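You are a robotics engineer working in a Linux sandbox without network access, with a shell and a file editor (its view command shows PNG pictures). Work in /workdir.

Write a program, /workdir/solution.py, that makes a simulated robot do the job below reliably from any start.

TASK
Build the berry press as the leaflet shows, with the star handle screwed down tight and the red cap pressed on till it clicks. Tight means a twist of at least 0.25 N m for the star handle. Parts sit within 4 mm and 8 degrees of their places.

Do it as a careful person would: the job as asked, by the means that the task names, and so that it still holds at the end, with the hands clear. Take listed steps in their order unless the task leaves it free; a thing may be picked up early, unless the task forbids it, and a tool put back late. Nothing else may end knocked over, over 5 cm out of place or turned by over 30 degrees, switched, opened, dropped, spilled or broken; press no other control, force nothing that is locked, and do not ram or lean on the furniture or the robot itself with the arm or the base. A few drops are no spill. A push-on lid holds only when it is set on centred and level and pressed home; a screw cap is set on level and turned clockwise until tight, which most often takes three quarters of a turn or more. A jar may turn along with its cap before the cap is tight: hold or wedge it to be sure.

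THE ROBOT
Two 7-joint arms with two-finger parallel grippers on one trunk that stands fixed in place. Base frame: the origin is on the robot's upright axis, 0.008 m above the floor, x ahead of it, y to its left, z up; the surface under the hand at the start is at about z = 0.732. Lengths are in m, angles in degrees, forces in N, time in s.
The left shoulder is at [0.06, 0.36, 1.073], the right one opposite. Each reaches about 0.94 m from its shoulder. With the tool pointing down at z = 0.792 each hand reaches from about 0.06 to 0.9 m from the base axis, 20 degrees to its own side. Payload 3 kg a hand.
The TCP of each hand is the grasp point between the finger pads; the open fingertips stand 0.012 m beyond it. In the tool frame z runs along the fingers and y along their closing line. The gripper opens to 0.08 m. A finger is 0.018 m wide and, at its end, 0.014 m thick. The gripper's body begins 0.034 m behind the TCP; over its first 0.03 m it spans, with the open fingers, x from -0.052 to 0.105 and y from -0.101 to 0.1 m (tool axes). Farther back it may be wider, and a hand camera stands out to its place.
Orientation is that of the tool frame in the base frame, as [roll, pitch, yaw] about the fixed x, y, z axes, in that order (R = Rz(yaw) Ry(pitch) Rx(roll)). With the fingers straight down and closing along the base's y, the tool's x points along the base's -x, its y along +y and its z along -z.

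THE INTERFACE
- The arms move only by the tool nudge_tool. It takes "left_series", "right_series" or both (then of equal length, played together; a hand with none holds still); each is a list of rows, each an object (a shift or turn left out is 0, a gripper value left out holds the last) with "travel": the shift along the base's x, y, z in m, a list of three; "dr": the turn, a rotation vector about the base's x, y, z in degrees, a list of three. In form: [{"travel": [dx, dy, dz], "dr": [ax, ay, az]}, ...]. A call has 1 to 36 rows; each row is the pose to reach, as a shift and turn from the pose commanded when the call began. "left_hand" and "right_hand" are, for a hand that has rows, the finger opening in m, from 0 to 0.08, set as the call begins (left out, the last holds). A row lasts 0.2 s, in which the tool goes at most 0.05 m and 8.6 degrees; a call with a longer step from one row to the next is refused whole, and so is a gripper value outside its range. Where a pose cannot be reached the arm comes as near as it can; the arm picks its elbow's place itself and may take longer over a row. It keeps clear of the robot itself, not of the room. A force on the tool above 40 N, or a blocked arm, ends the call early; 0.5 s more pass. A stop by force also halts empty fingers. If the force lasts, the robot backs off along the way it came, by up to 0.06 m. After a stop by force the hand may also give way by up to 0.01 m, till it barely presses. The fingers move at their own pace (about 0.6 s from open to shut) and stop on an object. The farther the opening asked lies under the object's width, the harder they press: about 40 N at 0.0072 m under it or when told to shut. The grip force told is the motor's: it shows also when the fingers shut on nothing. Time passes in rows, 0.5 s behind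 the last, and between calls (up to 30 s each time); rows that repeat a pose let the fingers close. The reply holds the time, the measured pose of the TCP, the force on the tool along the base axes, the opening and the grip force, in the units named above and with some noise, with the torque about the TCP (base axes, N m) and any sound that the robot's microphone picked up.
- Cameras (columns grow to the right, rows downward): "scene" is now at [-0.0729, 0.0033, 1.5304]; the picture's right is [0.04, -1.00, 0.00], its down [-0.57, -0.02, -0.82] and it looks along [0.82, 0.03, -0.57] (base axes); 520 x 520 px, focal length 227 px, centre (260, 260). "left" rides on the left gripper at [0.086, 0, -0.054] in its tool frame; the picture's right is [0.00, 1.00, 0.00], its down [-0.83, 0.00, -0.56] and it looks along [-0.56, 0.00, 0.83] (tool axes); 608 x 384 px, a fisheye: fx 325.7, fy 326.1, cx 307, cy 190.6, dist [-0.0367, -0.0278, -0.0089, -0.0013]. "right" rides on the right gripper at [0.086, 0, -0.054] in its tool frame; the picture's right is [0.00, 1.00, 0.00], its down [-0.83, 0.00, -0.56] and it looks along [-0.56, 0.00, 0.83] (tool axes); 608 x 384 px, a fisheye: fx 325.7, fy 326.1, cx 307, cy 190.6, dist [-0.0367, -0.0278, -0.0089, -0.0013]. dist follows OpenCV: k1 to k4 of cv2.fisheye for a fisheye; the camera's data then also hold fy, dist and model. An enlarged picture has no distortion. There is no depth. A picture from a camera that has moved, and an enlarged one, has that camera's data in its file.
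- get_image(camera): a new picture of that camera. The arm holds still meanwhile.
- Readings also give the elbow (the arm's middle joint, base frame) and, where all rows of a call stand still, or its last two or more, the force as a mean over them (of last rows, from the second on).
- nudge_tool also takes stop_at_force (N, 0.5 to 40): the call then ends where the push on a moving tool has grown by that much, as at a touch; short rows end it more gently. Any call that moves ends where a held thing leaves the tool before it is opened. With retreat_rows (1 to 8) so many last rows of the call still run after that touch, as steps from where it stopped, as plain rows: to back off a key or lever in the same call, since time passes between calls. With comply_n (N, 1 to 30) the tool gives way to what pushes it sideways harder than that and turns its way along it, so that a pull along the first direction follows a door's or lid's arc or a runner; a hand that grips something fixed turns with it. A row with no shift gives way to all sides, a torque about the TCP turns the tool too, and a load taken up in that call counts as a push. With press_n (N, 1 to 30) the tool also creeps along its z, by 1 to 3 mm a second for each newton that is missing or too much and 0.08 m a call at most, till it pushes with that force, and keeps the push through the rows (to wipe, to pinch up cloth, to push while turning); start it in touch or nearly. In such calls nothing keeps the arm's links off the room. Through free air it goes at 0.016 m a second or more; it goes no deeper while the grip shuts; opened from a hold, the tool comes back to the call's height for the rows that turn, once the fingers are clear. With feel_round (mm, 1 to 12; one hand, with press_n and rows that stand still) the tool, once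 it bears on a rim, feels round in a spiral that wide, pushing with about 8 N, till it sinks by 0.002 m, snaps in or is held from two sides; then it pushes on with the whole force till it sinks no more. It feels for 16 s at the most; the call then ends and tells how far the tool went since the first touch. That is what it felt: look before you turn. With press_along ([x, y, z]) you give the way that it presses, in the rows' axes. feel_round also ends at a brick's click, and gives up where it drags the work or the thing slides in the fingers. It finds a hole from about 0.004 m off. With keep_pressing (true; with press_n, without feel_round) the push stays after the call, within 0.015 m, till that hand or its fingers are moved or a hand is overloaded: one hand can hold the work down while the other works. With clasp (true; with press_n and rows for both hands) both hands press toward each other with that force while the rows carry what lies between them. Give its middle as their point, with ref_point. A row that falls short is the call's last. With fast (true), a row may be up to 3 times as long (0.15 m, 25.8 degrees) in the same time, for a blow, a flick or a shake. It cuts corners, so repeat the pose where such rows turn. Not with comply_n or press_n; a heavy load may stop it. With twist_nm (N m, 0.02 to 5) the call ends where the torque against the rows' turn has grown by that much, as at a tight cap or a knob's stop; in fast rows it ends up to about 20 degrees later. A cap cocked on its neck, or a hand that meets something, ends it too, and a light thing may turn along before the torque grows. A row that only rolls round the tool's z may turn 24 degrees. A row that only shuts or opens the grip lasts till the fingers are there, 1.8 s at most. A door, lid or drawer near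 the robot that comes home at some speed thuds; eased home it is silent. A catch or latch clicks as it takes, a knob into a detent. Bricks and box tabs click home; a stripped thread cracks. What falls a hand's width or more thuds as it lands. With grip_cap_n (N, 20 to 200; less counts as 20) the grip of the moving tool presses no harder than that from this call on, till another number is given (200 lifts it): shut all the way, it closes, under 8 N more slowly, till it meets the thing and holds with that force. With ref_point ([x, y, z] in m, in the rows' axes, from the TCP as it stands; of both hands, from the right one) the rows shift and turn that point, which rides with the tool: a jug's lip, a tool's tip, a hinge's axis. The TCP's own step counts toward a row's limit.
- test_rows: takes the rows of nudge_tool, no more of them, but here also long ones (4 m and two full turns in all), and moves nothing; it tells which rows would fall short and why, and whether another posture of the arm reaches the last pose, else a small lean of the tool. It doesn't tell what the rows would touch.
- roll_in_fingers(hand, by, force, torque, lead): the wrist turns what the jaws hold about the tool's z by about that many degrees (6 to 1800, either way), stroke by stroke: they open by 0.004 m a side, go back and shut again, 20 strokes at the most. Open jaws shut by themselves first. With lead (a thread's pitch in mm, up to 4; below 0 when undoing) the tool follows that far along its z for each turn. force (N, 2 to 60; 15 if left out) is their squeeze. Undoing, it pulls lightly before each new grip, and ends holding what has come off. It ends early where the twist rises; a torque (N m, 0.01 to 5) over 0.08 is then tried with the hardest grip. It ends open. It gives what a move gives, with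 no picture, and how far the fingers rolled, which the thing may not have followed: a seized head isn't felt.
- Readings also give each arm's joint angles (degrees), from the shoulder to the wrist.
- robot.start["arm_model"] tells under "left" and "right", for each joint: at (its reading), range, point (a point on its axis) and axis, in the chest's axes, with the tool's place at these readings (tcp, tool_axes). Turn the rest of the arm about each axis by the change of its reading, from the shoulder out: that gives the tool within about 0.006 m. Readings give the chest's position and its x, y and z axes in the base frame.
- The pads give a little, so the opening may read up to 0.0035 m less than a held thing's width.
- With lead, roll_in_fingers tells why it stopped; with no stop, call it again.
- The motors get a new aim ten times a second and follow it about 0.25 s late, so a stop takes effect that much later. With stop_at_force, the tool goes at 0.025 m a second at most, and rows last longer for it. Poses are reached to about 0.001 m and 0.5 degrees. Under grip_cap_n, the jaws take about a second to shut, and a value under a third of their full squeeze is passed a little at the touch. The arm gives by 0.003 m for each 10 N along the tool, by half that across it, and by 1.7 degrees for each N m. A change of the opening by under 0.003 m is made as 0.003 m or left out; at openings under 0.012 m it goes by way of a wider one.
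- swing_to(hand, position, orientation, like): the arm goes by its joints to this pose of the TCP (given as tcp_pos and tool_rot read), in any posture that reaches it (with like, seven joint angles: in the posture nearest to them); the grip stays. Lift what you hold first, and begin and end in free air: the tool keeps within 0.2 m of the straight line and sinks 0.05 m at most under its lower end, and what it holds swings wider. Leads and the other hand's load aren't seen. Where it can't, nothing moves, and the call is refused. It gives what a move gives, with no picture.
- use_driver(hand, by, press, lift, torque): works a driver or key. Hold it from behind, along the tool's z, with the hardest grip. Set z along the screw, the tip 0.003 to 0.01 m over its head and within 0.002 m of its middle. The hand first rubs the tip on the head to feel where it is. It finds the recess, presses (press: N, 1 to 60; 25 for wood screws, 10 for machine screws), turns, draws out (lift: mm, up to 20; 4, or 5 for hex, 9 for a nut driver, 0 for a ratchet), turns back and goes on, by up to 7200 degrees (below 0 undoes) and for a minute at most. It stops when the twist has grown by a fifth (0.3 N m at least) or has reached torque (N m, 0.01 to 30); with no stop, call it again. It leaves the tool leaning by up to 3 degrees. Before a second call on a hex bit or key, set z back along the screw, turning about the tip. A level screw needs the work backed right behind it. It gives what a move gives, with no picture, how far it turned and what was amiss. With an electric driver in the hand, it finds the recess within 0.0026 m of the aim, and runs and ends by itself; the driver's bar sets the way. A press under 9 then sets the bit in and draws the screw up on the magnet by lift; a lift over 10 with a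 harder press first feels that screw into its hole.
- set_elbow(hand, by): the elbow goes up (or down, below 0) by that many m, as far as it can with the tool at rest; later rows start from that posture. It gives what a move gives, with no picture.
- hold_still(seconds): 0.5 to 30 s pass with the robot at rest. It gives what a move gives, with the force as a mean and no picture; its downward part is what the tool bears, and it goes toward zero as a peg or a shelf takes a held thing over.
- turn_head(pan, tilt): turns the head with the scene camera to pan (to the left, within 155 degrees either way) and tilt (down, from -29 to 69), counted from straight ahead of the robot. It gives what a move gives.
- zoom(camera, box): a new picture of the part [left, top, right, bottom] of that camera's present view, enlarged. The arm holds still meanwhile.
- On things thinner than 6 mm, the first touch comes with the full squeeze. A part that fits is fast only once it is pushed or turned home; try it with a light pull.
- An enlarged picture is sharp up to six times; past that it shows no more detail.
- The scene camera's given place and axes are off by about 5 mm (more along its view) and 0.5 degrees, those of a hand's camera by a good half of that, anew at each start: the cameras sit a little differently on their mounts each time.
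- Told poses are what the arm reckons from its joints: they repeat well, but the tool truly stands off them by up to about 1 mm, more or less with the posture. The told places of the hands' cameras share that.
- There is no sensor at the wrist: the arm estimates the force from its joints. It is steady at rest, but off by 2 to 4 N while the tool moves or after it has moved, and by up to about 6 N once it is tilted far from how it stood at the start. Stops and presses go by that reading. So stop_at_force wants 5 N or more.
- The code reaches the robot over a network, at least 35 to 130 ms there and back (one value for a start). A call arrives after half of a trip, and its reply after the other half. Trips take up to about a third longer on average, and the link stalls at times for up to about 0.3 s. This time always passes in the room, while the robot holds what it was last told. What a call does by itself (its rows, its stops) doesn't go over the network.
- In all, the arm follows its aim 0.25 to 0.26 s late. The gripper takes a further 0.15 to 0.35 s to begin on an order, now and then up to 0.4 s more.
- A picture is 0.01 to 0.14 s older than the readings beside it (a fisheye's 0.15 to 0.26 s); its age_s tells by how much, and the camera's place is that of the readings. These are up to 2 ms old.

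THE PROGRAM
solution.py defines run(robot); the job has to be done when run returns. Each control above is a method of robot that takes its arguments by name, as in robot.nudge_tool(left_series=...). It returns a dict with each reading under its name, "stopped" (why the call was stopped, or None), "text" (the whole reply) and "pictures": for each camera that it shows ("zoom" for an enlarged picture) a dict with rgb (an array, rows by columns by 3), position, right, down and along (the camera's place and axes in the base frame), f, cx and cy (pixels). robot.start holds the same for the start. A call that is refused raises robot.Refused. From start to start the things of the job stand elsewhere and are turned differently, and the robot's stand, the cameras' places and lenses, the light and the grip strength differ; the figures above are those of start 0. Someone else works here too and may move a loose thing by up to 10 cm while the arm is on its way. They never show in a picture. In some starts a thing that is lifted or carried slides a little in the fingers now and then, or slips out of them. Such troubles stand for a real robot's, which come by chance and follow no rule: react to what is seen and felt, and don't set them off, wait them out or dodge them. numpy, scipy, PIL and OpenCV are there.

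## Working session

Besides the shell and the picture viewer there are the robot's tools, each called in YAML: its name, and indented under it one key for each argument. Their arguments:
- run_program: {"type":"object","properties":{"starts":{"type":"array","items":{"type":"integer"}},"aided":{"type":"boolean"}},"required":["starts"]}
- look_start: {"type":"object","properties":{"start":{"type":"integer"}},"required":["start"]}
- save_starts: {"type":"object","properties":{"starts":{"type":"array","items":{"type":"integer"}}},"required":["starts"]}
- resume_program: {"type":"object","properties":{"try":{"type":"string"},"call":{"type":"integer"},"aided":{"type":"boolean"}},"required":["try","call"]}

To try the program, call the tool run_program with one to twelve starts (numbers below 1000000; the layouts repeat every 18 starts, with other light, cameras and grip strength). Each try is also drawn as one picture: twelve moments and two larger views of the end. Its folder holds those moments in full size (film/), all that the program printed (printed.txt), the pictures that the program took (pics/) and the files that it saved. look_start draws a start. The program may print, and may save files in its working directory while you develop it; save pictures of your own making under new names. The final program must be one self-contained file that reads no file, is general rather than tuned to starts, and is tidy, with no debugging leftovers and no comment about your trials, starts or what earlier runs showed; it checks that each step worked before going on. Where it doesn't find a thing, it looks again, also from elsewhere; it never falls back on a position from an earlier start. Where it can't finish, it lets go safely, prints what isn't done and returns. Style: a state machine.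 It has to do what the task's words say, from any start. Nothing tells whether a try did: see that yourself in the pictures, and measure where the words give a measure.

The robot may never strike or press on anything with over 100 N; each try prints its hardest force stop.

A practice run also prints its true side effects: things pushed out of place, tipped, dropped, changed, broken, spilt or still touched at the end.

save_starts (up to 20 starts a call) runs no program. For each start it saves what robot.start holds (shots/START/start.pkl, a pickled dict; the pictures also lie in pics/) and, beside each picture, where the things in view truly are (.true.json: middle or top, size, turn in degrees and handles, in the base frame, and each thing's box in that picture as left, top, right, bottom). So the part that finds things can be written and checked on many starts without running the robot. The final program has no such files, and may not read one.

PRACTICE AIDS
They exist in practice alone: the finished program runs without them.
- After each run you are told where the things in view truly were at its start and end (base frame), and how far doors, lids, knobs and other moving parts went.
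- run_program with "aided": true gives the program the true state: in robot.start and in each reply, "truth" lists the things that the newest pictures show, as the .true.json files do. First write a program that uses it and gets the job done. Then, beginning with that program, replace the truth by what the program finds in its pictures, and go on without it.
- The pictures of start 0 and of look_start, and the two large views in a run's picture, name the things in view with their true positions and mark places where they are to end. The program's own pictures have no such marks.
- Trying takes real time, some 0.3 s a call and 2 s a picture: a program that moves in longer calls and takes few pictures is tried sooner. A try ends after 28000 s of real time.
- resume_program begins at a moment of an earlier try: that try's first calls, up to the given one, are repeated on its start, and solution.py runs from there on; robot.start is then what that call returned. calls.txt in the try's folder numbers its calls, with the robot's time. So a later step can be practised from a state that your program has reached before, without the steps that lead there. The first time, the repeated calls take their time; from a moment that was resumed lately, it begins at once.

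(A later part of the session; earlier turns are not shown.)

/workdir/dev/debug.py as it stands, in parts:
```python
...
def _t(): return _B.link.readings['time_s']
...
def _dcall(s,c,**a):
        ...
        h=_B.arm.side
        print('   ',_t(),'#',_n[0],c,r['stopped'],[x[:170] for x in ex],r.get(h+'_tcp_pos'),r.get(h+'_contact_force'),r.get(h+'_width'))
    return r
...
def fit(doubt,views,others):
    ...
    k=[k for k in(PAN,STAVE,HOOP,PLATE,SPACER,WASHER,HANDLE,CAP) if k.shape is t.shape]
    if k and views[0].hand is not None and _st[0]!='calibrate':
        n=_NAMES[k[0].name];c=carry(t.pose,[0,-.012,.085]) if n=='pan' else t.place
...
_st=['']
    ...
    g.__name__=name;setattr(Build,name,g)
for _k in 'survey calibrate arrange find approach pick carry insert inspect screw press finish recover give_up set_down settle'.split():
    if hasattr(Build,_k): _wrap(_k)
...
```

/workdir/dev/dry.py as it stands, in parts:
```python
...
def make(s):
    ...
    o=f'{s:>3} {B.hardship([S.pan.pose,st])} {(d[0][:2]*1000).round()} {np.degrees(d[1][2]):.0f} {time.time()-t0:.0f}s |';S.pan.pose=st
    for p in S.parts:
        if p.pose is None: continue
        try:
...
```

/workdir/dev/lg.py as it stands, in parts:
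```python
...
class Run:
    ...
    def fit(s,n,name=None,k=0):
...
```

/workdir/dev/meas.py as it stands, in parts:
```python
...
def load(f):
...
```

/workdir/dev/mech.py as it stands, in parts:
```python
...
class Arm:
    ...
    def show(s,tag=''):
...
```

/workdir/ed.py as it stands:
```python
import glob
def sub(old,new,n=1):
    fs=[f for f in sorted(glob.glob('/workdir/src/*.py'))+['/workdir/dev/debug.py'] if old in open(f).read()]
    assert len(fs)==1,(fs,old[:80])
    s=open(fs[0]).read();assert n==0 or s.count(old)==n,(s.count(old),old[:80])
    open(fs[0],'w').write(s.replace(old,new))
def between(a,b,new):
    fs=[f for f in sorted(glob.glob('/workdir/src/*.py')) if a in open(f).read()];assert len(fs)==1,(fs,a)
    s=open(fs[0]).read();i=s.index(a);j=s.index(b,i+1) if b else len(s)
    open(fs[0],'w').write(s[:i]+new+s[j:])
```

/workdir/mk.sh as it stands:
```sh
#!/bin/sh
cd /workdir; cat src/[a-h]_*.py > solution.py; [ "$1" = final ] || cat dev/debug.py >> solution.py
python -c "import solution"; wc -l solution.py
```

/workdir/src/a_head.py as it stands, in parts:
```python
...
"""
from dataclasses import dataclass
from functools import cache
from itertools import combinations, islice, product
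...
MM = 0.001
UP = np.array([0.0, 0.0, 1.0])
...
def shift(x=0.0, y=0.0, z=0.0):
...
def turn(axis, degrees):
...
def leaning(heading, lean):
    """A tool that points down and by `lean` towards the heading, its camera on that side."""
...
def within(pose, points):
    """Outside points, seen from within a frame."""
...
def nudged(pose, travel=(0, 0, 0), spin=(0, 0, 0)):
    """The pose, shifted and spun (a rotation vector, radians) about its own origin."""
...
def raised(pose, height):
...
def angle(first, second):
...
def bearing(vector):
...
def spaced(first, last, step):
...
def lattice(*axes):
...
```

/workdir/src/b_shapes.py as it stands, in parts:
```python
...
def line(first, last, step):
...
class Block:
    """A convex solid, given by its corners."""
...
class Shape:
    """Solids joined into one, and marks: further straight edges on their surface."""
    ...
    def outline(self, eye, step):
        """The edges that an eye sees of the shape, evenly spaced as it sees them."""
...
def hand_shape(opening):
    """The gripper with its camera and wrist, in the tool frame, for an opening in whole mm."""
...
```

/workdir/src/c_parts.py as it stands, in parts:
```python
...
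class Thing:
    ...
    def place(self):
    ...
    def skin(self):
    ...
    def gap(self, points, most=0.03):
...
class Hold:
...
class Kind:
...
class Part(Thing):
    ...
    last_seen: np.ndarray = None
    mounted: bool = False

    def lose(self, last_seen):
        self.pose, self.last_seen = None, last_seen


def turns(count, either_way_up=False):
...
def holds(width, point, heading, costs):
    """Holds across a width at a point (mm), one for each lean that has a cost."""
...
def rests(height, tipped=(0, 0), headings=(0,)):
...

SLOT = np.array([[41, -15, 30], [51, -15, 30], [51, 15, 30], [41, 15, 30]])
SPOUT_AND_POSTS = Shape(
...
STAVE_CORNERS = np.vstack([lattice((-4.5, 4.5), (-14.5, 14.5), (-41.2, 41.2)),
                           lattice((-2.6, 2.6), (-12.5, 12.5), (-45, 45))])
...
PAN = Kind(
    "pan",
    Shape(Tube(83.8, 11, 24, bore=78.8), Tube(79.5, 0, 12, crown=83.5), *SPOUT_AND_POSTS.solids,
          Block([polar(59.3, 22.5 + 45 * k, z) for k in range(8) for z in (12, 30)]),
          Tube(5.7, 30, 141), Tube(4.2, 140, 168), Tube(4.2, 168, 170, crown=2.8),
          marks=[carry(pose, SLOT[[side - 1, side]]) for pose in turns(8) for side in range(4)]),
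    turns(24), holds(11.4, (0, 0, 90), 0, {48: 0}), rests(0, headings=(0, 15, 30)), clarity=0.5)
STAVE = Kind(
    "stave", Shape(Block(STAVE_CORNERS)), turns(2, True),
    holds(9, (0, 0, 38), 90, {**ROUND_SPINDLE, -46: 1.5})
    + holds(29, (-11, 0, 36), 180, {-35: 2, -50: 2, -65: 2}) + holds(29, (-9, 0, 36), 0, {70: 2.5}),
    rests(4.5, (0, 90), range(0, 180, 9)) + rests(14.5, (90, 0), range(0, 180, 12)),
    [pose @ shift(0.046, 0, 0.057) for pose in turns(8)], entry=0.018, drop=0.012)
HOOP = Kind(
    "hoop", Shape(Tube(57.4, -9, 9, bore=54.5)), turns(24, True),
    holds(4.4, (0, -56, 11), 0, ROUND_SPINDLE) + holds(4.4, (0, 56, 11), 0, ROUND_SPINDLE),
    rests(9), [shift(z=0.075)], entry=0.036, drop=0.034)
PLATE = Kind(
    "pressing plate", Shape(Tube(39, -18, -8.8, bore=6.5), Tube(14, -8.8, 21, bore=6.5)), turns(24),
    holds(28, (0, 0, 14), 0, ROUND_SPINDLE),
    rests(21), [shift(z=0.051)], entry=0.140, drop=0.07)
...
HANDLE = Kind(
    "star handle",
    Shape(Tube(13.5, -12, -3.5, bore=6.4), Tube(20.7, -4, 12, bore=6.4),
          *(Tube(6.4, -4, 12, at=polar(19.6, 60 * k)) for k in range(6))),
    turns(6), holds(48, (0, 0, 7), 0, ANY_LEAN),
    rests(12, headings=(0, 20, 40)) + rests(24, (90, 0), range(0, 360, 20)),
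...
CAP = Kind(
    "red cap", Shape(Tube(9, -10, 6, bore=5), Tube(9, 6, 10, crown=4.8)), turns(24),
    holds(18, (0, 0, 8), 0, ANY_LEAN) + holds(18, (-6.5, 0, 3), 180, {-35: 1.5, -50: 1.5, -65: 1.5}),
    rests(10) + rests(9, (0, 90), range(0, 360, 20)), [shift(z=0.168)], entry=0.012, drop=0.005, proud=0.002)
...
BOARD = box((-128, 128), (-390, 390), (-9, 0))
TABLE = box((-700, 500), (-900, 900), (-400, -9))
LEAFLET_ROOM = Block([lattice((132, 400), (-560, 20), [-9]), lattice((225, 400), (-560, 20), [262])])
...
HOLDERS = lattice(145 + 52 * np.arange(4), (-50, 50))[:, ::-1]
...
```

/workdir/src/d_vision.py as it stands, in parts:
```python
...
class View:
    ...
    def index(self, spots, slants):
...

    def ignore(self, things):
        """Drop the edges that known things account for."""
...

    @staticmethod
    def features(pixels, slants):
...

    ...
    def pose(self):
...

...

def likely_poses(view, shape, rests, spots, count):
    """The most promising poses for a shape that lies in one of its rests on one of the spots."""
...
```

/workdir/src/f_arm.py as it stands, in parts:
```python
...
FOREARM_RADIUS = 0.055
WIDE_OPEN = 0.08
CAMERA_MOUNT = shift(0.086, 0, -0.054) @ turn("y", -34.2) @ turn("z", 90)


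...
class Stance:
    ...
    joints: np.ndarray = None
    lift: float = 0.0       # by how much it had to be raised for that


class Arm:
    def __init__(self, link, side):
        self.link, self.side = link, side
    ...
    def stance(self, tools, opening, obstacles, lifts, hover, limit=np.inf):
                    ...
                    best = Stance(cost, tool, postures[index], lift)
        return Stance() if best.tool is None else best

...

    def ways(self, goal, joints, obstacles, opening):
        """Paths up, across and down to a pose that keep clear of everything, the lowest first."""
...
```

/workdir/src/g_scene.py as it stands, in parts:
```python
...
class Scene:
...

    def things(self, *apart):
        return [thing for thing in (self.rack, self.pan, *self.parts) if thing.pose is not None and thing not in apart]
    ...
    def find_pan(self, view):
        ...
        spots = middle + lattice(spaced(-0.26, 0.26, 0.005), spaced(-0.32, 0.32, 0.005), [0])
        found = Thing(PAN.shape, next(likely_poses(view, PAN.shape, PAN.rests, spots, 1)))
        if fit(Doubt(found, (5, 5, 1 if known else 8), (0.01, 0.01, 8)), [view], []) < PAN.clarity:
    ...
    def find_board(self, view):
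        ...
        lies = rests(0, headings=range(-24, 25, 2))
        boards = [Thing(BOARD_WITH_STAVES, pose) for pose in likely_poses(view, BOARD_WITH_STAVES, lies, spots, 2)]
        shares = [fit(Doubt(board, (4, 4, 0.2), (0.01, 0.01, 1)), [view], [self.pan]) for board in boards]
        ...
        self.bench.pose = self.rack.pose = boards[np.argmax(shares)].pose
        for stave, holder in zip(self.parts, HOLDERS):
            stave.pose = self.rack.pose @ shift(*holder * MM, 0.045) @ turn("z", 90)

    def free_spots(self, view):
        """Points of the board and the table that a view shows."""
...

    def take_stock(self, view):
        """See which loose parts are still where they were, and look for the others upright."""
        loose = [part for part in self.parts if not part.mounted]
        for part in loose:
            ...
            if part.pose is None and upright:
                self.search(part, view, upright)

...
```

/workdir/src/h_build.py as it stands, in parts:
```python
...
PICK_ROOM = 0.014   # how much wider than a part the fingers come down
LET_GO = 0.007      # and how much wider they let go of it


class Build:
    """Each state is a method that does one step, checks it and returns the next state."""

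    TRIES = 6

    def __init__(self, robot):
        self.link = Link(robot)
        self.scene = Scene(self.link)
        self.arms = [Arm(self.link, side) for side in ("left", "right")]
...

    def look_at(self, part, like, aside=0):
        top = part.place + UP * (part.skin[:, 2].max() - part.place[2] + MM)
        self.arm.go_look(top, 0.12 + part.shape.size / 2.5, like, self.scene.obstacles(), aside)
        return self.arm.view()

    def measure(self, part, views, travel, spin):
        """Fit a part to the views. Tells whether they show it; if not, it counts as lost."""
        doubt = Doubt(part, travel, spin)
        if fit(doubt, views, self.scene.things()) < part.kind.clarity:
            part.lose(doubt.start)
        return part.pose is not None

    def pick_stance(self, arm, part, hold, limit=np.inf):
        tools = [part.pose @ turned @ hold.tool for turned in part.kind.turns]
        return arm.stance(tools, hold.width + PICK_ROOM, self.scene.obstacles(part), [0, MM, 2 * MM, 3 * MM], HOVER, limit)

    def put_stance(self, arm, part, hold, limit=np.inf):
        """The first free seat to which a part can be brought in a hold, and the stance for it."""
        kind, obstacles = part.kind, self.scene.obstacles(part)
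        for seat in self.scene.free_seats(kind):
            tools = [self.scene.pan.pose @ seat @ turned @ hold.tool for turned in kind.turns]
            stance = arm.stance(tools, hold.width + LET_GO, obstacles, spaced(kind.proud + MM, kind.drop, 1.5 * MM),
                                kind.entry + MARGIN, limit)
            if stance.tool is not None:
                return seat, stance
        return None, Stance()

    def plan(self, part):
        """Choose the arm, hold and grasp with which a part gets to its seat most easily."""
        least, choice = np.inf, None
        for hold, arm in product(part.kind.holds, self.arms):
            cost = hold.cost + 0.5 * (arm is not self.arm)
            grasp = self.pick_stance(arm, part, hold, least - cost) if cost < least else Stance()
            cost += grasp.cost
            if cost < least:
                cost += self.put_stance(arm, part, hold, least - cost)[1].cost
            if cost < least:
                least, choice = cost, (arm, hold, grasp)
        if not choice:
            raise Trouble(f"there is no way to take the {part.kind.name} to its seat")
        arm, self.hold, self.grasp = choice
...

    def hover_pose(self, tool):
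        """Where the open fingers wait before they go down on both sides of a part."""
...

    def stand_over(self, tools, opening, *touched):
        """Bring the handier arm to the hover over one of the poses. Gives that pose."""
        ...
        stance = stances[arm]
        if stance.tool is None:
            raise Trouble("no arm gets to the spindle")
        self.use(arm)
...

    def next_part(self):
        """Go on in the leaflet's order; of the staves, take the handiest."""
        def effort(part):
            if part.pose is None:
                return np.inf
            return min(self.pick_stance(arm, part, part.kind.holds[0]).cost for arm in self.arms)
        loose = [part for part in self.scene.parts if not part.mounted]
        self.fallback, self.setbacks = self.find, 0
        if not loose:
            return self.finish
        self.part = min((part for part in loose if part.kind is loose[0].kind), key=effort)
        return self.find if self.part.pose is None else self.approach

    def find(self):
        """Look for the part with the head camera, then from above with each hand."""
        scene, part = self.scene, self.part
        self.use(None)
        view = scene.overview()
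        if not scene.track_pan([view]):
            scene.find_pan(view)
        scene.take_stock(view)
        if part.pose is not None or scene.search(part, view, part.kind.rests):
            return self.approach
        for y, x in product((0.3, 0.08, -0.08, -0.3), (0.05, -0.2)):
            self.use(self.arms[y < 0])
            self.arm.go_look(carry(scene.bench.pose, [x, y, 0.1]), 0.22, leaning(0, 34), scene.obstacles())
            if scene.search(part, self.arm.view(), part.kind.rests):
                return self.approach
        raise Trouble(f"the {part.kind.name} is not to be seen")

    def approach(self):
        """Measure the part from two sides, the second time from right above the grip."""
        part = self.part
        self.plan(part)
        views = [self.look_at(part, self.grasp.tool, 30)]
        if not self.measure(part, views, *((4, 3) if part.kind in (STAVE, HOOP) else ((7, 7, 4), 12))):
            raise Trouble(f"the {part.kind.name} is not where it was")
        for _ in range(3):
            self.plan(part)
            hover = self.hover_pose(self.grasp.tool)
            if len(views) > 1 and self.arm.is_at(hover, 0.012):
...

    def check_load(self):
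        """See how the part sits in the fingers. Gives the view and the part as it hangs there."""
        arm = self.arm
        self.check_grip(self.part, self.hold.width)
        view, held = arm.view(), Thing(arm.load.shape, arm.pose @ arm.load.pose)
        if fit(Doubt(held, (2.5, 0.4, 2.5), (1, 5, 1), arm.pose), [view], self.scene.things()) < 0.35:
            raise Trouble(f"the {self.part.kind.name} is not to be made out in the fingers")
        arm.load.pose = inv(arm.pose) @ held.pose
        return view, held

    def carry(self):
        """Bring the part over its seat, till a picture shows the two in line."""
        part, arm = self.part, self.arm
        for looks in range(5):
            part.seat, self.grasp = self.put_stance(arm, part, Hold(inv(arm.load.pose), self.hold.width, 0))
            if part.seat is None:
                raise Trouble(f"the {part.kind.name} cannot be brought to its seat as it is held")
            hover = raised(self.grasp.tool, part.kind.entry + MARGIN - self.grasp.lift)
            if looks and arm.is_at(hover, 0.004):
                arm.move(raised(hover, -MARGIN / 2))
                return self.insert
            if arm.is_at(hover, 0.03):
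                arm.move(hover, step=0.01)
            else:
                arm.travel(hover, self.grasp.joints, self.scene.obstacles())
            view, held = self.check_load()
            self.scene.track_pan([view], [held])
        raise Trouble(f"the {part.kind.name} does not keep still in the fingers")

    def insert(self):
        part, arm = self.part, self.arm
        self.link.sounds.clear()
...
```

View /workdir/a.png

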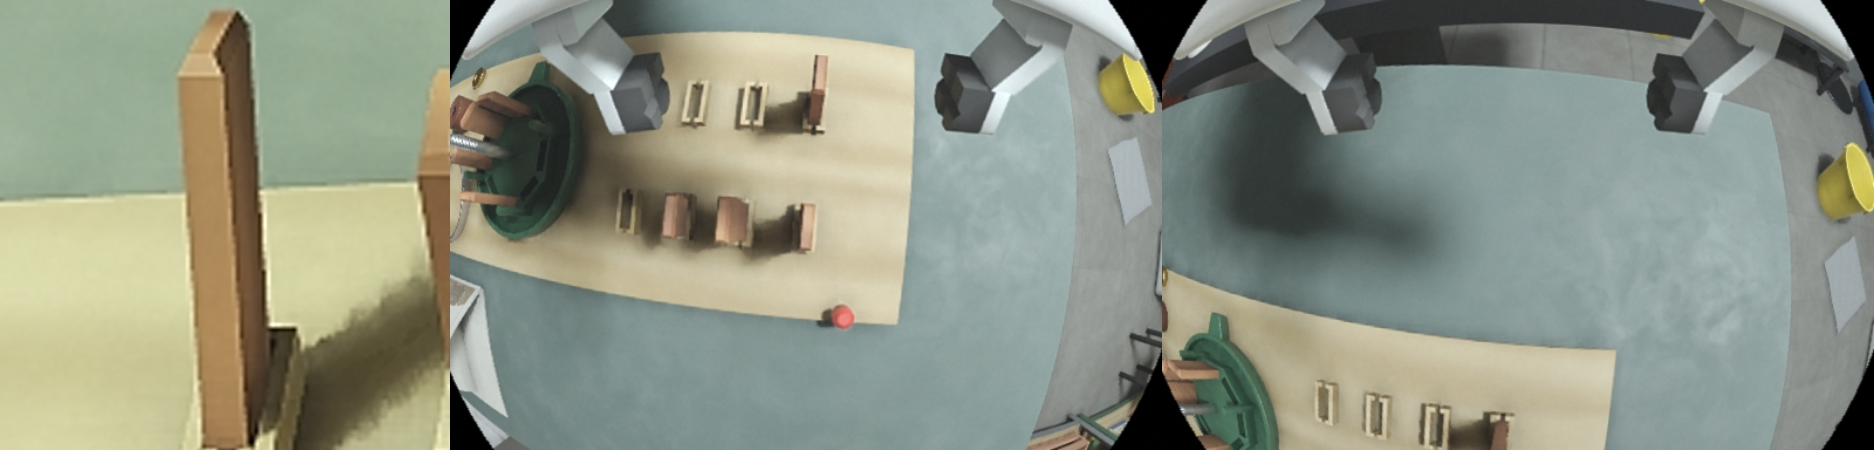

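```bash
cd /workdir && python - <<'E'
from ed import *
sub("from dataclasses import dataclass\n","from copy import copy\nfrom dataclasses import dataclass\n")
# ---- parts
between('STAVE = Kind(','HOOP = Kind(','''STAVE = Kind(
    "stave", Shape(Block(STAVE_CORNERS)), turns(2, True),
    holds(9, (0, -5.5, 37), 90, {38: 0}) + holds(9, (0, -2, 38), 90, {46: 0.3, 54: 1, -46: 2})
    + holds(9, (0, -10, 36), 90, {31: 0.4})
    + holds(29, (-11, 0, 36), 180, {-35: 3, -50: 3, -65: 3}) + holds(29, (-9, 0, 36), 0, {70: 3.5}),
    rests(4.5, (0, 90), range(0, 180, 9)) + rests(14.5, (90, 0), range(0, 180, 12)),
    [pose @ shift(0.046, 0, 0.057) for pose in turns(8)], entry=0.018, drop=0.012)
''')
sub('''SLOT = np.array(''','''def any_rests(kind):
    """Poses every way up, each with the part's lowest point at height 0."""
    spins = np.random.default_rng(0).normal(size=(6000 // len(kind.turns), 4))
    poses = [nudged(np.eye(4), spin=spin) for spin in Rotation.from_quat(spins).as_rotvec()]
    return [raised(pose, -carry(pose, kind.shape.skin)[:, 2].min()) for pose in poses]


SLOT = np.array(''')
# ---- vision
between('    def ignore(self','    @staticmethod','''    def without(self, things):
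        """This view, less the edges that the hand and known things account for."""
        known = np.zeros(self.rgb.shape[:2], np.uint8)
        for thing in filter(None, [*things, self.hand]):
            for solid in thing.shape.solids:
                points = carry(thing.pose, solid.skin(4 * MM))
                pixels = self.project(points[self.shows(points)]).round().astype(np.int32)
                if len(pixels):
                    cv2.fillConvexPoly(known, cv2.convexHull(pixels), 1)
        kept = cv2.dilate(known, np.ones((5, 5)))[self.spots[:, 1], self.spots[:, 0]] == 0
        rest = copy(self)
        rest.index(self.spots[kept], self.slants[kept])
        return rest

''')
between('def likely_poses',None,'''def likely_poses(views, shape, lies, spots, count):
    """The most promising poses for a shape that lies in one of some ways on one of the spots."""
    poses, scores = [], []
    cells = np.unique((spots - spots.min(0)) // 0.23, axis=0, return_inverse=True)[1]
    for lie, cell in product(lies, np.unique(cells)):
        batch, score = np.tile(lie, (np.sum(cells == cell), 1, 1)), 1
        batch[:, :3, 3] += spots[cells == cell]
        for view in views:
            edges = shape.outline(within(batch.mean(0), view.eye), 2.5 * shape.step)
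            score = score * view.likeness(edges, batch, 2 * MM + shape.size / 100)
            kept = np.argsort(-score)[:len(batch) // 20 + 3]
            batch, score = batch[kept], score[kept]
        poses.append(batch)
        scores.append(score)
    poses, scores = np.vstack(poses), np.concatenate(scores)
    for _ in range(count):
        best = poses[scores.argmax()]
        yield best
        scores[(norm((poses - best)[:, :2, 3], axis=1) < 0.015) & (angle(poses[:, :3, 2], best[:3, 2]) < 25)] = -1


''')
# ---- scene
sub("next(likely_poses(view, PAN.shape","next(likely_poses([view], PAN.shape")
sub("in likely_poses(view, BOARD_WITH_STAVES","in likely_poses([view], BOARD_WITH_STAVES")
sub('''        for stave, holder in zip(self.parts, HOLDERS):
            stave.pose = self.rack.pose @ shift(*holder * MM, 0.045) @ turn("z", 90)
''','''        for stave, pose in zip(self.parts, self.stands(STAVE)):
            stave.pose = pose

    def stands(self, kind):
        """Free places where a kind of part can stand: the rack's holders, or the table before the board."""
        if kind is STAVE:
            poses = [shift(*holder * MM, 0.045) @ turn("z", 90) for holder in HOLDERS]
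        else:
            poses = [shift(-0.21, y, -9 * MM) @ kind.rests[0] for y in (0, -0.14, 0.14)]
        obstacles = self.obstacles(self.rack)
        stands = [Thing(kind.shape, self.bench.pose @ pose) for pose in poses]
        return [stand.pose for stand in stands if obstacles.gap(stand, graze=0.03) > 0.01]
''')
between('    def free_spots','    def take_stock','''    def spots(self, views):
        """Points of the board and the table that the views show."""
        spots = lattice(spaced(-0.36, 0.3, 0.004), spaced(-0.53, 0.53, 0.004), [0.0])
        spots = spots[LEAFLET_ROOM.gap(spots - [0.02, 0, 0]) > 0]
        spots[:, 2] -= TABLE.gap(spots) * (BOARD.gap(spots) > MM)
        spots = carry(self.bench.pose, spots)
        return spots[np.all([view.shows(spots) & (view.scale(spots) > 700) for view in views], 0)]

    def search(self, part, views, lies, spots, known):
        """Look for a part on some spots, but not where known things show. Tells whether it is there."""
        rough = [view.without(known) for view in views]
        poses = [part.last_seen, *(likely_poses(rough, part.shape, lies, spots, 4 * len(views)) if len(spots) else ())]
        trials = [Thing(part.shape, pose) for pose in poses if pose is not None]
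        most, obstacles = part.kind.clarity + 0.1 / len(views), self.obstacles(self.rack)
        for trial in trials:
            share = fit(Doubt(trial, (4, 4, 2 * len(views)), 3 if part.kind is HOOP else 12), views, self.things(part))
            if share > most and obstacles.gap(trial, graze=0.01) > -3.5 * MM:
                most, part.pose = share, trial.pose
        return part.pose is not None

    def search_all_over(self, part, views, lies):
        return self.search(part, views, lies, self.spots(views), self.things())

    def search_nearby(self, part, views):
        """Look for a part that has fallen, any way up and also on top of the rack or the pan."""
        spots = self.spots(views)
        spots = spots[norm((spots - part.last_seen[:3, 3])[:, :2], axis=1) < 0.085][::2]
        on_pan = spots[norm(spots - self.pan.place, axis=1) < 0.09]
        spots = np.vstack([spots, spots + 0.011 * UP, on_pan + 0.027 * UP])
        return self.search(part, views, any_rests(part.kind), spots, self.things(self.rack, self.pan))

''')
sub("self.search(part, view, upright)","self.search_all_over(part, [view], upright)")
E
python - <<'E'
from ed import *
between('    def look_at(self','    def hover_pose','''    def look_at(self, part, like, aside=0):
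        top = part.place + UP * (part.skin[:, 2].max() - part.place[2] + MM)
        self.arm.go_look(top, 0.12 + part.shape.size / 2.5, like, self.scene.obstacles(), aside)
        return self.arm.view()

    def look_over(self, point):
        """Two wide views of what lies round a point, by the nearer arm."""
        self.use(min(self.arms, key=lambda arm: norm(point - arm.linkage.shoulder)))
        target, views = np.r_[point[:2], self.scene.bench.place[2] + 0.05], []
        for side in (-60, 60):
            like = leaning(bearing(point - self.arm.linkage.shoulder) + side, 56)
            self.arm.go_look(target, 0.25, like, self.scene.obstacles())
            views.append(self.arm.view())
        return views

    def measure(self, part, views, travel, spin):
        """Fit a part to the views. If they don't show it, it counts as lost."""
        doubt = Doubt(part, travel, spin)
        if fit(doubt, views, self.scene.things()) < part.kind.clarity:
            part.lose(doubt.start)
            raise Trouble(f"the {part.kind.name} is not where it should be")

    def check_seat(self, part, fall=0.0):
        """Look at a part that may have fallen some way towards its seat, and tell its misfit."""
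        part.pose = raised(part.pose, -0.7 * fall)
        views = [self.look_at(part, self.arm.pose, aside) for aside in (0, 25)]
        self.scene.track_pan(views)
        self.measure(part, views, (2, 2, 2 + 0.4 * fall / MM), (5, 5, 20 if part.kind is HANDLE else 2))
        return self.scene.misfit(part)

    def pick_stance(self, arm, part, hold, limit=np.inf):
        tools = [part.pose @ turned @ hold.tool for turned in part.kind.turns]
        return arm.stance(tools, hold.width + PICK_ROOM, self.scene.obstacles(part), MM * np.arange(4), HOVER, limit)

    def put_stance(self, arm, part, hold, limit=np.inf):
        """The stance in which a part gets to the first free seat that its hold allows."""
        kind, obstacles = part.kind, self.scene.obstacles(part)
        for seat in self.scene.free_seats(kind):
            tools = [self.scene.pan.pose @ seat @ turned @ hold.tool for turned in kind.turns]
            stance = arm.stance(tools, hold.width + LET_GO, obstacles, spaced(kind.proud + MM, kind.drop, 1.5 * MM),
                                kind.entry + MARGIN, limit)
            if stance:
                return stance
        return Stance()

    def park_stance(self, arm, part, hold, limit=np.inf):
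        """The stance in which a part is stood down upright, to be taken anew."""
        tools = [stand @ turned @ hold.tool for stand in self.scene.stands(part.kind) for turned in part.kind.turns]
        return arm.stance(tools, hold.width + LET_GO, self.scene.obstacles(part), MM * np.arange(1, 9), HOVER, limit)

    def plan(self, part):
        """Choose the arm, hold and grasp that get a part to its seat most easily, or else to a handier place."""
        for goal_stance in self.put_stance, self.park_stance:
            least, choice = np.inf, None
            for hold, arm in product(part.kind.holds, self.arms):
                cost = hold.cost + 0.7 * (arm is not self.arm)
                grasp = self.pick_stance(arm, part, hold, least - cost) if cost < least else Stance()
                cost += grasp.cost
                if cost < least:
                    cost += goal_stance(arm, part, hold, least - cost).cost
                if cost < least:
                    least, choice = cost, (arm, hold, grasp)
            if choice:
                arm, self.hold, self.grasp = choice
                return self.use(arm)
        part.lose(part.pose)
        raise Trouble(f"there is no way to take the {part.kind.name}")

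''')
between('    def next_part(self)',None,'''    def next_part(self):
        """Go on in the leaflet's order; of the staves, take the handiest."""
        def effort(part):
            if part.pose is None:
                return np.inf
            return min(99, *(self.pick_stance(arm, part, part.kind.holds[0]).cost for arm in self.arms))
        loose = [part for part in self.scene.parts if not part.mounted]
        if not loose:
            return self.finish
        self.part = min((part for part in loose if part.kind is loose[0].kind), key=effort)
        self.fallback = self.find
        return self.find if self.part.pose is None else self.approach

    def find(self):
        """See what has moved. Look for a lost part where it was last, then all over the table."""
        scene, part = self.scene, self.part
        view = self.take_stock()
        places = [carry(scene.bench.pose, [x, y, 0]) for x, y in product((0.05, -0.2), (0.24, -0.24, 0, 0.42, -0.42))]
        if (part.pose is not None
                or part.last_seen is not None and scene.search_nearby(part, self.look_over(part.last_seen[:3, 3]))
                or scene.search_all_over(part, [view], part.kind.rests)
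                or any(other.kind is part.kind and not other.mounted and other.pose is not None for other in scene.parts)
                or any(scene.search_all_over(part, self.look_over(place), part.kind.rests) for place in places)):
            return self.next_part
        raise Trouble(f"the {part.kind.name} is not to be seen")

    def approach(self):
        """Measure the part from two sides, the second time from right above the grip."""
        part = self.part
        large = part.kind in (STAVE, HOOP)
        self.plan(part)
        views = [self.look_at(part, self.grasp.tool, 30)]
        self.measure(part, views, 4 if large else (7, 7, 4), 3 if large else 12)
        for _ in range(4):
            self.plan(part)
            hover = self.hover_pose(self.grasp.tool)
            if len(views) > 1 and self.arm.is_at(hover, 0.012):
                return self.pick
            self.arm.travel(hover, self.grasp.joints, self.scene.obstacles(), self.hold.width + 2 * PICK_ROOM)
            views.append(self.arm.view())
            self.measure(part, views, 3, 2 if large else 6)
        raise Trouble(f"no grip on the {part.kind.name} could be settled on")

    def pick(self):
        part, arm = self.part, self.arm
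        self.take(part, self.grasp.tool, self.hold.width)
        arm.load = Thing(part.shape, inv(arm.pose) @ raised(self.grasp.tool, -self.grasp.lift) @ inv(self.hold.tool))
        part.lose(part.pose)
        arm.move(raised(arm.pose, 0.035), step=0.006)
        self.check_load()
        return self.carry

    def carry(self):
        """Bring the part over its seat, till a picture shows the two in line."""
        part, arm = self.part, self.arm
        for looks in range(5):
            self.grasp = self.put_stance(arm, part, self.hold)
            if not self.grasp:
                return self.park
            hover = raised(self.grasp.tool, part.kind.entry + MARGIN - self.grasp.lift)
            if looks and arm.is_at(hover, 0.004):
                arm.move(raised(hover, -MARGIN / 2))
                return self.insert
            if arm.is_at(hover, 0.03):
                arm.move(hover, step=0.01)
            else:
                arm.travel(hover, self.grasp.joints, self.scene.obstacles())
            view, held = self.check_load()
            if not self.scene.track_pan([view], [held]):
                self.take_stock()
        raise Trouble(f"the {part.kind.name} could not be lined up with its seat")

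    def insert(self):
        part, arm = self.part, self.arm
        self.link.sounds.clear()
        guided = part.kind.entry - self.grasp.lift - 5 * MM
        short = arm.lower(self.grasp.tool)
        if short > guided and part.kind is STAVE:
            arm.follow([arm.pose] * 2, press_n=8, feel_round=5)
            short = arm.pose[2, 3] - self.grasp.tool[2, 3]
        elif guided > short > 3 * MM:
            short = arm.lower(self.grasp.tool, 12)
        self.check_grip(part, self.hold.width)
        if short > max(guided, 1.5 * MM):
            arm.move(raised(arm.pose, MARGIN))
            raise Trouble(f"the {part.kind.name} caught on the way to its seat")
        self.let_go()
        return self.inspect

    def inspect(self):
        """See whether the part has gone down to its seat."""
        scene, part = self.scene, self.part
        kind = part.kind
        part.seat = min(kind.seats, key=lambda seat: norm(carry(scene.pan.pose, seat[:3, 3]) - part.place))
        beside, above, lean = self.check_seat(part, scene.misfit(part)[1] - kind.proud)
        if kind is HOOP:
            seated = beside < 10 * MM and above < 30 * MM
        else:
            seated = beside < 3.5 * MM and lean < 7 and above < (45 * MM if kind is PLATE else kind.proud + 3 * MM)
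        if not seated:
            raise Trouble(f"the {kind.name} sits {beside / MM:.0f} mm beside and {above / MM:.0f} mm above its seat")
        if kind is PLATE:  # leaning staves may hold it up till the spacer comes down on it
            part.pose = scene.pan.pose @ part.seat
        part.mounted, self.setbacks = True, 0
        self.fallback = {HOOP: self.settle, HANDLE: self.screw, CAP: self.press}.get(kind, self.next_part)
        return self.fallback

    def park(self):
        """Stand the part down, to take it anew with a better grip."""
        stance = self.park_stance(self.arm, self.part, self.hold)
        if not stance:
            raise Trouble(f"there is no place to stand the {self.part.kind.name}")
        self.arm.travel(raised(stance.tool, 0.03), stance.joints, self.scene.obstacles())
        self.arm.lower(stance.tool)
        self.let_go()
        return self.approach

    # States: fastening

    def settle(self):
        """Push the hoop down on its posts where it stands highest, then into the middle."""
        hoop, pan = self.scene.first(HOOP), self.scene.pan
        for _ in range(6):
            beside, above, lean = self.scene.misfit(hoop)
            stuck = above > 2 * MM or lean > 3
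            if not stuck and beside < 1.8 * MM:
                return self.next_part
            off = inv(pan.pose) @ hoop.pose
            side = turn("z", 45 * round(bearing(-off[:3, 2] if stuck else off[:3, 3]) / 45))
            out = within(side, off[:3, 3])[0]
            start = (0.053 + max(out, 0) / 2, 0.083) if stuck else (0.062 + out, 0.078)
            tool = self.stand_over([pan.pose @ side @ tool for tool in fingertips(*start)], 0, hoop)
            self.arm.move(raised(tool, max(above, 0) + 0.02))
            self.arm.lower(tool, 12)
            if not stuck:
                self.arm.lower(nudged(tool, -(out + 4.6 * MM) * (pan.pose @ side)[:3, 0]))
                self.arm.move(tool)
            self.arm.move(raised(tool, HOVER))
            self.check_seat(hoop, above)
        raise Trouble("the hoop does not settle on its posts")

    def screw(self):
        part, pan = self.part, self.scene.pan
        width = HANDLE.holds[0].width
        upright = shift(*pan.place[:2], part.place[2] + 5 * MM) @ turn("z", bearing(part.pose[:3, 0]))
        tool = self.stand_over([upright @ turned @ leaning(0, 0) for turned in turns(6)], width + PICK_ROOM, part)
        self.take(part, tool, width)
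        for _ in range(6):
            reply = self.link.call("roll_in_fingers", hand=self.arm.side, by=720, force=30, torque=TIGHT, lead=1.25)
            if reply["stopped"]:
                break
            self.arm.move(shift(*pan.place[:2], self.arm.pose[2, 3]) @ leaning(bearing(self.arm.pose[:3, 0]), 0))
        self.arm.move(raised(self.arm.pose, HOVER), WIDE_OPEN, step=0.01)
        above = self.check_seat(part, self.scene.misfit(part)[1])[1]
        if "torque asked for" not in (reply["stopped"] or "") or above > 3.5 * MM:
            raise Trouble("the star handle is not down tight")
        part.fastened = True
        return self.next_part

    def press(self):
        part, pan = self.part, self.scene.pan
        top = pan.pose @ part.seat @ shift(z=CAP.shape.high[2] + CAP.proud + FINGERTIP)
        tool = self.stand_over([top @ turned @ leaning(0, 0) for turned in turns(12)], 0, part, pan)
        self.arm.lower(raised(tool, 2 * MM))
        free = self.arm.reading("contact_force")[2]
        for _ in range(14):
            part.fastened = any("snap" in sound or "click" in sound for sound in self.link.sounds)
            if part.fastened or self.arm.reading("contact_force")[2] - free > 32:
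                break
            self.arm.move(raised(self.arm.pose, -1.5 * MM))
        self.arm.move(raised(self.arm.pose, HOVER))
        if self.check_seat(part)[1] > 3 * MM or not part.fastened:
            raise Trouble("the red cap has not clicked home")
        return self.next_part

    # States: ends and mishaps

    def finish(self):
        """See that the hoop has kept its place, and take the hands away."""
        self.fallback = self.finish
        if self.check_seat(self.scene.first(HOOP))[0] > 2.5 * MM:
            self.fallback = self.settle
            raise Trouble("the hoop has shifted")
        self.use(None)
        print("The press is built.")

    def recover(self):
        """Get the hand clear, and take the work up again."""
        arm = self.arm
        if arm.load and arm.opening > 1.5 * MM:
            return self.carry if self.setbacks % 3 else self.park
        if arm.load:
            self.part.lose(arm.pose @ arm.load.pose)
            arm.load = None
        arm.back_off()
        return self.fallback

    def give_up(self):
        """Put down what is held, take the hands away and tell what is left."""
        for step in [self.park] * bool(self.arm.load) + [self.arm.back_off, lambda: self.use(None)]:
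            try:
                step()
            except Trouble as trouble:
                print(trouble)
        left = [part.kind.name for part in self.scene.parts
                if not part.mounted or part.kind.proud and not part.fastened]
        print("Not done:", ", ".join(left) or "the hoop is off its place")


def run(robot):
    Build(robot).run()
''')
sub('''    def stand_over(self''','''    def check_load(self):
        """See how the part sits in the fingers. Gives the view and the part as it hangs there."""
        arm, things = self.arm, self.scene.things()
        self.check_grip(self.part, self.hold.width)
        view = arm.view()
        still, slid = (Thing(arm.load.shape, arm.pose @ arm.load.pose) for _ in range(2))
        shares = {still: fit(Doubt(still, (1, 0.4, 1), 0.4, arm.pose), [view], things) + 0.06,
                  slid: fit(Doubt(slid, (4, 0.4, 4), (1, 8, 1), arm.pose), [view], things)}
        held = max(shares, key=shares.get)
        if shares[held] < 0.4:
            raise Trouble(f"the {self.part.kind.name} is not to be made out in the fingers")
        arm.load.pose = inv(arm.pose) @ held.pose
        self.hold = Hold(inv(arm.load.pose), self.hold.width, 0)
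        return view, held

    def let_go(self):
        arm = self.arm
        self.part.pose, arm.load = arm.pose @ arm.load.pose, None
        arm.grip(self.hold.width + LET_GO)
        arm.move(raised(arm.pose, HOVER), step=0.012)

    def take_stock(self):
        """Take the hands away and see with the head camera what has moved. Gives its view."""
        self.use(None)
        view = self.scene.overview()
        if not self.scene.track_pan([view]):
            self.scene.find_pan(view)
        self.scene.take_stock(view, self.arm.load and self.part)
        return view

    def stand_over(self''')
sub("def take_stock(self, view):","def take_stock(self, view, held=None):")
sub("loose = [part for part in self.parts if not part.mounted]","loose = [part for part in self.parts if not part.mounted and part is not held]")
sub('''        if stance.tool is None:
            raise Trouble("no arm gets to the spindle")''','''        if not stance:
            raise Trouble("neither arm gets to the press")''')
sub('''    lift: float = 0.0       # by how much it had to be raised for that
''','''    lift: float = 0.0       # by how much it had to be raised for that

    def __bool__(self):
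        return self.tool is not None
''')
sub("return Stance() if best.tool is None else best","return best or Stance()")
sub('''    mounted: bool = False

    def lose(self, last_seen):
        self.pose, self.last_seen = None, last_seen''','''    mounted: bool = False
    fastened: bool = False

    def lose(self, last_seen):
        self.pose, self.last_seen, self.mounted = None, last_seen, False''')
sub('''LET_GO = 0.007      # and how much wider they let go of it
''','''LET_GO = 0.007      # and how much wider they let go of it
TIGHT = 0.42        # the twist that the handle is given, in N m


def fingertips(radius, height):
    """Poses of the shut hand beside the basket, with the fingertips' inner edge at a radius and height."""
    for heading, lean in (0, -6), (0, -22), (180, 30), (90, 40), (-90, 40):
        corners = carry(leaning(heading, lean), lattice((-0.009, 0.009), (-0.014, 0.014), [FINGERTIP]))
        x, _, z = min(corners.round(5).tolist(), key=lambda corner: corner[::2])
        yield shift(radius - x, 0, height - z) @ leaning(heading, lean)
''')
sub("WIDE_OPEN = 0.08\n","WIDE_OPEN = 0.08\nFINGERTIP = 0.012\n")
sub('''    def ways(self''','''    def back_off(self):
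        self.grip(self.opening + 0.007)
        self.move(raised(self.pose, np.clip(self.home[2, 3] - self.pose[2, 3], 0, 0.05)))

    def ways(self''')
sub('''    def things(self''','''    def first(self, kind):
        return next(part for part in self.parts if part.kind is kind)

    def things(self''')
sub("inspect screw press finish recover give_up set_down settle","inspect screw press finish recover give_up park settle")
sub('''print('   ',_t(),'#',_n[0],c,r['stopped'],[x[:170] for x in ex]''','''print('   ',_t(),'#',_n[0],c,[x.split('; the commanded')[0][:150] for x in ex]''')
sub("if k and views[0].hand is not None and _st[0]!='calibrate':","if k and views[0].hand is not None and _st[0]!='calibrate' and (_st[0]!='find' or q>.55):")
E
./mk.sh; python - <<'E'
import sys;sys.path.insert(0,'/workdir/dev')
from lg import *
R=Run('017_start0');l=R.log[247];S=Scene(None);S.bench.pose=S.rack.pose=l['bench'];S.pan.pose=l['pan']
for p,q in zip(S.parts,l['parts']): p.pose=q
p=S.parts[l['part']];p.last_seen=shift(.68,.31,.82);V=[R.view(247),R.view(253)]
t=time.time();print(S.search_nearby(p,V),p.pose,time.time()-t)
E
```

```text
1590 solution.py
True [[ 0.08 -0.93 -0.35  0.69]
 [-1.   -0.08 -0.02  0.31]
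 [-0.01  0.35 -0.94  0.79]
 [ 0.    0.    0.    1.  ]] 23.42744016647339
```

```bash
cd /workdir && python - <<'E'
s=open('dev/dry.py').read()
i=s.index('    for p in S.parts:\n        if p.pose is None')
s=s[:i]+'''    while B.next_part()==B.approach:
        p=B.part
        try:
            B.plan(p);put=B.put_stance(B.arm,p,B.hold)
            if not put: o+=' PARK';raise Trouble()
            p.seat=min(p.kind.seats,key=lambda s:norm((S.pan.pose@s-put.tool@inv(B.hold.tool))[:3,3]))
            o+=f' {B.arm.side[0]}{p.kind.holds.index(B.hold)}:{B.grasp.cost:.1f}/{put.cost-60*(put.lift-p.kind.proud-MM):.1f}/{put.lift*1000:.0f}'
        except Trouble as e: o+=' FAIL';p.seat=S.free_seats(p.kind)[0]
        p.pose=S.pan.pose@p.seat;p.mounted=True
        if p.kind in(HOOP,CAP):
            o+=' poke '+str(np.array([min(a.stance([S.pan.pose@t@f for f in fingertips(.053 if p.kind is HOOP else .0574,.083 if p.kind is HOOP else .078)],0,S.obstacles(S.first(HOOP)),[0],HOVER).cost for a in B.arms) for t in turns(8)]).round(1).max())
    print(o,round(time.time()-t0),flush=True)
'''
open('dev/dry.py','w').write(s)
E
export OMP_NUM_THREADS=1 OPENBLAS_NUM_THREADS=1; (python dev/dry.py 0 1 2 3 7 29 > dev/o0.txt 2>&1 &  python dev/dry.py 10 12 13 47 55 22 > dev/o1.txt 2>&1; wait); cat dev/o0.txt dev/o1.txt
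```

```text
  0 [0.89 0.89] [0. 0.] 0 1s | l0:0.3/0.7/1 l4:0.2/1.2/1 l4:0.3/1.2/1 l0:0.4/0.8/1 l4:0.7/0.7/1 l4:0.4/0.5/1 l4:0.8/0.9/6 l0:1.0/1.3/1 r2:0.4/0.7/32 poke inf r0:0.4/0.8/34 r0:0.2/0.8/5 r0:0.3/0.8/1 r0:0.2/0.5/9 r0:0.9/0.5/3 poke inf 13
  1 [0.96 0.96] [0. 0.] 0 1s | l4:0.5/0.6/1 l4:0.5/1.1/6 l4:0.6/1.0/1 l4:0.6/0.7/1 l4:0.5/0.8/1 l4:0.6/0.8/6 l0:1.0/1.8/1 l0:1.5/1.5/1 r0:0.7/0.9/32 poke inf r0:0.9/1.1/34 r0:0.4/1.0/5 r0:0.4/1.0/1 r0:0.3/1.0/9 l2:0.2/0.4/3 poke inf 10
  2 [0.81 0.81] [0. 0.] 0 1s | l4:0.3/0.6/1 l4:0.3/0.8/6 l4:0.4/0.7/1 l4:0.4/0.6/1 l4:0.6/0.5/1 l4:0.6/0.9/6 l0:1.3/1.3/1 l0:1.2/1.3/1 r2:0.4/0.7/32 poke 0.9 r0:1.3/0.8/34 r0:0.2/0.8/5 r0:0.3/0.7/1 r3:0.2/0.2/9 l3:0.2/0.3/3 poke inf 14
  3 [0.87 0.87] [0. 0.] 0 1s | l4:0.4/0.7/1 l4:0.4/0.8/6 l4:0.4/1.7/1 l4:0.5/0.7/1 l4:0.6/0.6/1 l4:1.0/1.5/1 l4:0.7/0.6/1 l0:1.1/1.2/1 r0:0.6/0.8/32 poke inf r0:0.4/1.0/34 r0:0.3/1.0/5 r0:0.4/0.9/1 r0:0.2/0.7/9 l3:0.4/0.3/3 poke inf 11
  7 [ inf 0.77] [-83.  24.] -15 1s | l4:0.6/0.7/1 l4:0.5/0.9/6 l4:0.7/1.9/1 l4:0.5/1.0/1 l0:0.6/0.6/1 l4:0.5/1.8/1 l4:0.7/0.9/1 l0:0.7/1.1/1 r2:0.4/0.6/32 poke 0.9 r0:0.5/0.7/34 r0:0.2/0.7/5 r0:0.2/0.6/1 r0:0.2/0.4/9 l0:0.3/0.6/3 poke 1.5 14
 29 [ inf 0.76] [-111.   25.] -15 1s | l0:0.7/0.8/1 l4:0.6/0.9/6 l4:0.6/2.0/1 l4:0.5/1.2/1 l0:0.8/0.7/1 l4:0.5/1.9/1 l4:0.6/0.7/6 l4:0.6/0.8/6 r0:1.0/0.8/32 poke inf r0:1.0/1.0/34 r0:0.5/0.9/5 r3:1.0/1.1/8 r2:0.2/0.4/9 10
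 10 [0.29 0.29] [0. 0.] 0 1s | l0:0.3/0.6/1 l0:0.3/0.6/1 l0:0.3/0.5/1 l0:0.3/0.5/1 l4:0.5/0.6/1 l0:0.7/0.5/1 l4:0.5/0.7/6 l0:0.9/0.6/1 l2:0.7/0.6/32 poke 0.6 r0:0.3/0.8/34 r0:0.2/0.8/5 r0:0.2/0.7/1 r0:0.1/0.5/9 r5:0.9/0.6/3 poke 0.6 14
 12 [0.96 0.96] [0. 0.] 0 1s | l4:0.3/0.7/1 l0:0.4/0.7/1 l4:0.3/1.5/6 l0:0.4/0.7/1 l4:0.7/0.6/1 l4:0.8/1.6/1 l4:1.0/0.5/1 l4:0.9/1.0/6 l2:0.9/0.6/32 poke inf r0:0.3/0.9/34 r0:0.1/0.8/5 FAIL r0:0.2/0.5/9 l3:0.2/0.3/3 poke inf 11
 13 [0.92 0.92] [0. 0.] 0 1s | l4:0.4/0.7/1 l4:0.4/0.7/6 l4:0.4/1.3/1 l0:0.6/0.7/1 l0:1.1/0.6/1 l4:1.0/1.2/1 l4:0.8/0.5/1 l4:0.8/1.0/6 l2:1.1/0.6/32 poke inf r0:0.5/1.0/34 r0:0.4/0.9/5 r0:0.2/0.9/1 r2:0.1/0.5/9 l3:0.1/0.3/3 poke inf 10
 47 [ inf 0.76] [-111.   25.] -15 1s | l0:0.7/0.8/1 l4:0.6/0.9/6 l4:0.6/1.9/1 l4:0.5/1.1/1 l0:0.8/0.6/1 l4:0.6/1.8/1 l4:0.6/1.0/1 l4:0.6/0.8/6 r0:1.0/0.8/32 poke inf r0:1.0/1.0/34 r0:0.4/0.9/5 r3:0.9/1.1/8 r2:0.2/0.4/9 FAIL poke inf 11
 55 [0.9 0.9] [0. 0.] 0 1s | l4:0.5/0.7/1 l4:0.5/0.8/6 l4:0.5/1.5/1 l4:0.5/0.8/1 l4:0.6/0.6/1 l0:1.0/1.1/1 l0:1.1/0.7/1 l0:1.0/1.2/1 l2:1.0/0.7/32 poke inf r0:1.0/1.8/36 l0:0.4/0.8/5 l0:0.8/0.7/1 l0:1.1/0.5/9 l2:0.3/0.4/3 poke inf 9
 22 [ inf 1.17] [-82.  34.] 0 1s | l0:0.8/0.8/1 l4:0.5/1.6/6 l4:0.6/1.2/1 l4:0.7/0.7/1 l4:0.7/1.0/1 l4:0.5/0.8/6 l0:1.0/1.9/1 r4:1.2/1.1/6 r2:0.7/0.8/32 poke inf r0:0.5/0.9/34 r0:0.3/0.8/5 r0:0.4/0.8/1 r3:0.2/0.3/9 11
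```

```bash
cd /workdir && cat > dev/d2.py <<'E'
from dry import *
for s in sys.argv[1:]:
    B,S=make(s);S.pan.pose=B.best_stand()
    for n in (9,14):
        for p,seat in zip(S.parts[:n],STAVE.seats+[p.kind.seats[0] for p in S.parts[8:]]): p.pose=S.pan.pose@seat
        O=S.obstacles(S.first(HOOP))
        for t in turns(8):
            F=[S.pan.pose@t@f for f in fingertips(*((.053,.083) if n==9 else (.064,.078)))]
            c=np.array([min(a.stance([f],0,O,[0],HOVER).cost for a in B.arms) for f in F]).round(1)
            print(s,n,round(bearing((S.pan.pose@t)[:3,0])),c,np.array([O.gap(Thing(hand_shape(0),f))*1000 for f in F]).round(1))
E
python - <<'E'
from ed import *
sub("(0, -6), (0, -22), (180, 30), (90, 40), (-90, 40):","(0, -6), (0, -22), (180, 30), *product((90, -90), (40, 52)):")
E
cd dev; python d2.py 1
```

```text
1 9 -86 [1.6 1.1 1.3 inf inf inf inf] [  2.4   2.1   1.9  -0.3  -1.5  -0.3 -44.3]
1 9 -41 [inf inf inf inf inf inf inf] [ 2.4  2.1  1.9 -0.3 -1.5 -0.3 -6.4]
1 9 4 [inf inf inf inf inf inf inf] [ -2.9 -25.6 -13.4  -3.   -5.7  -0.3  -1.5]
1 9 49 [1.2 inf inf inf inf inf inf] [  2.4   2.1   1.9  -0.3 -36.   -0.3  -1.5]
1 9 94 [0.6 0.7 0.8 inf inf inf inf] [  2.4   2.1   1.9  -0.3 -10.   -0.3  -1.5]
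1 9 139 [0.5 0.6 2.7 inf inf inf inf] [ 2.4  2.1  1.9 -0.3 -1.5 -0.3 -1.5]
1 9 -176 [0.5 0.6 0.8 inf inf inf inf] [ 2.4  2.1  1.9 -0.3 -1.5 -0.3 -1.5]
1 9 -131 [0.7 0.6 0.7 inf inf inf inf] [ 2.4  2.1  1.9 -0.3 -1.5 -0.3 -1.5]
1 14 -86 [inf 0.8 1.  inf inf inf inf] [  0.7  11.3   8.  -11.3  -3.  -11.3 -47. ]
1 14 -41 [inf inf inf inf inf inf inf] [  1.4   5.9   7.9 -13.   -3.  -13.  -15.4]
1 14 4 [inf inf inf inf inf inf inf] [-14.9 -37.6 -24.  -15.  -17.8 -13.6  -6. ]
1 14 49 [inf inf inf inf inf inf inf] [  1.4  11.3   8.  -13.  -43.3 -13.   -3. ]
1 14 94 [inf 0.4 0.6 inf inf inf inf] [  0.7  11.3   8.  -11.3  -3.  -11.3  -3. ]
1 14 139 [inf 0.4 1.9 inf inf inf inf] [  1.4  11.3   8.  -13.   -3.  -13.   -3. ]
1 14 -176 [0.5 0.4 0.6 inf inf inf inf] [  3.6  11.3   8.  -13.6  -3.3 -13.6  -3.3]
1 14 -131 [inf 0.4 0.5 inf inf inf inf] [  1.4  11.3   8.  -13.   -3.  -13.   -3. ]
```

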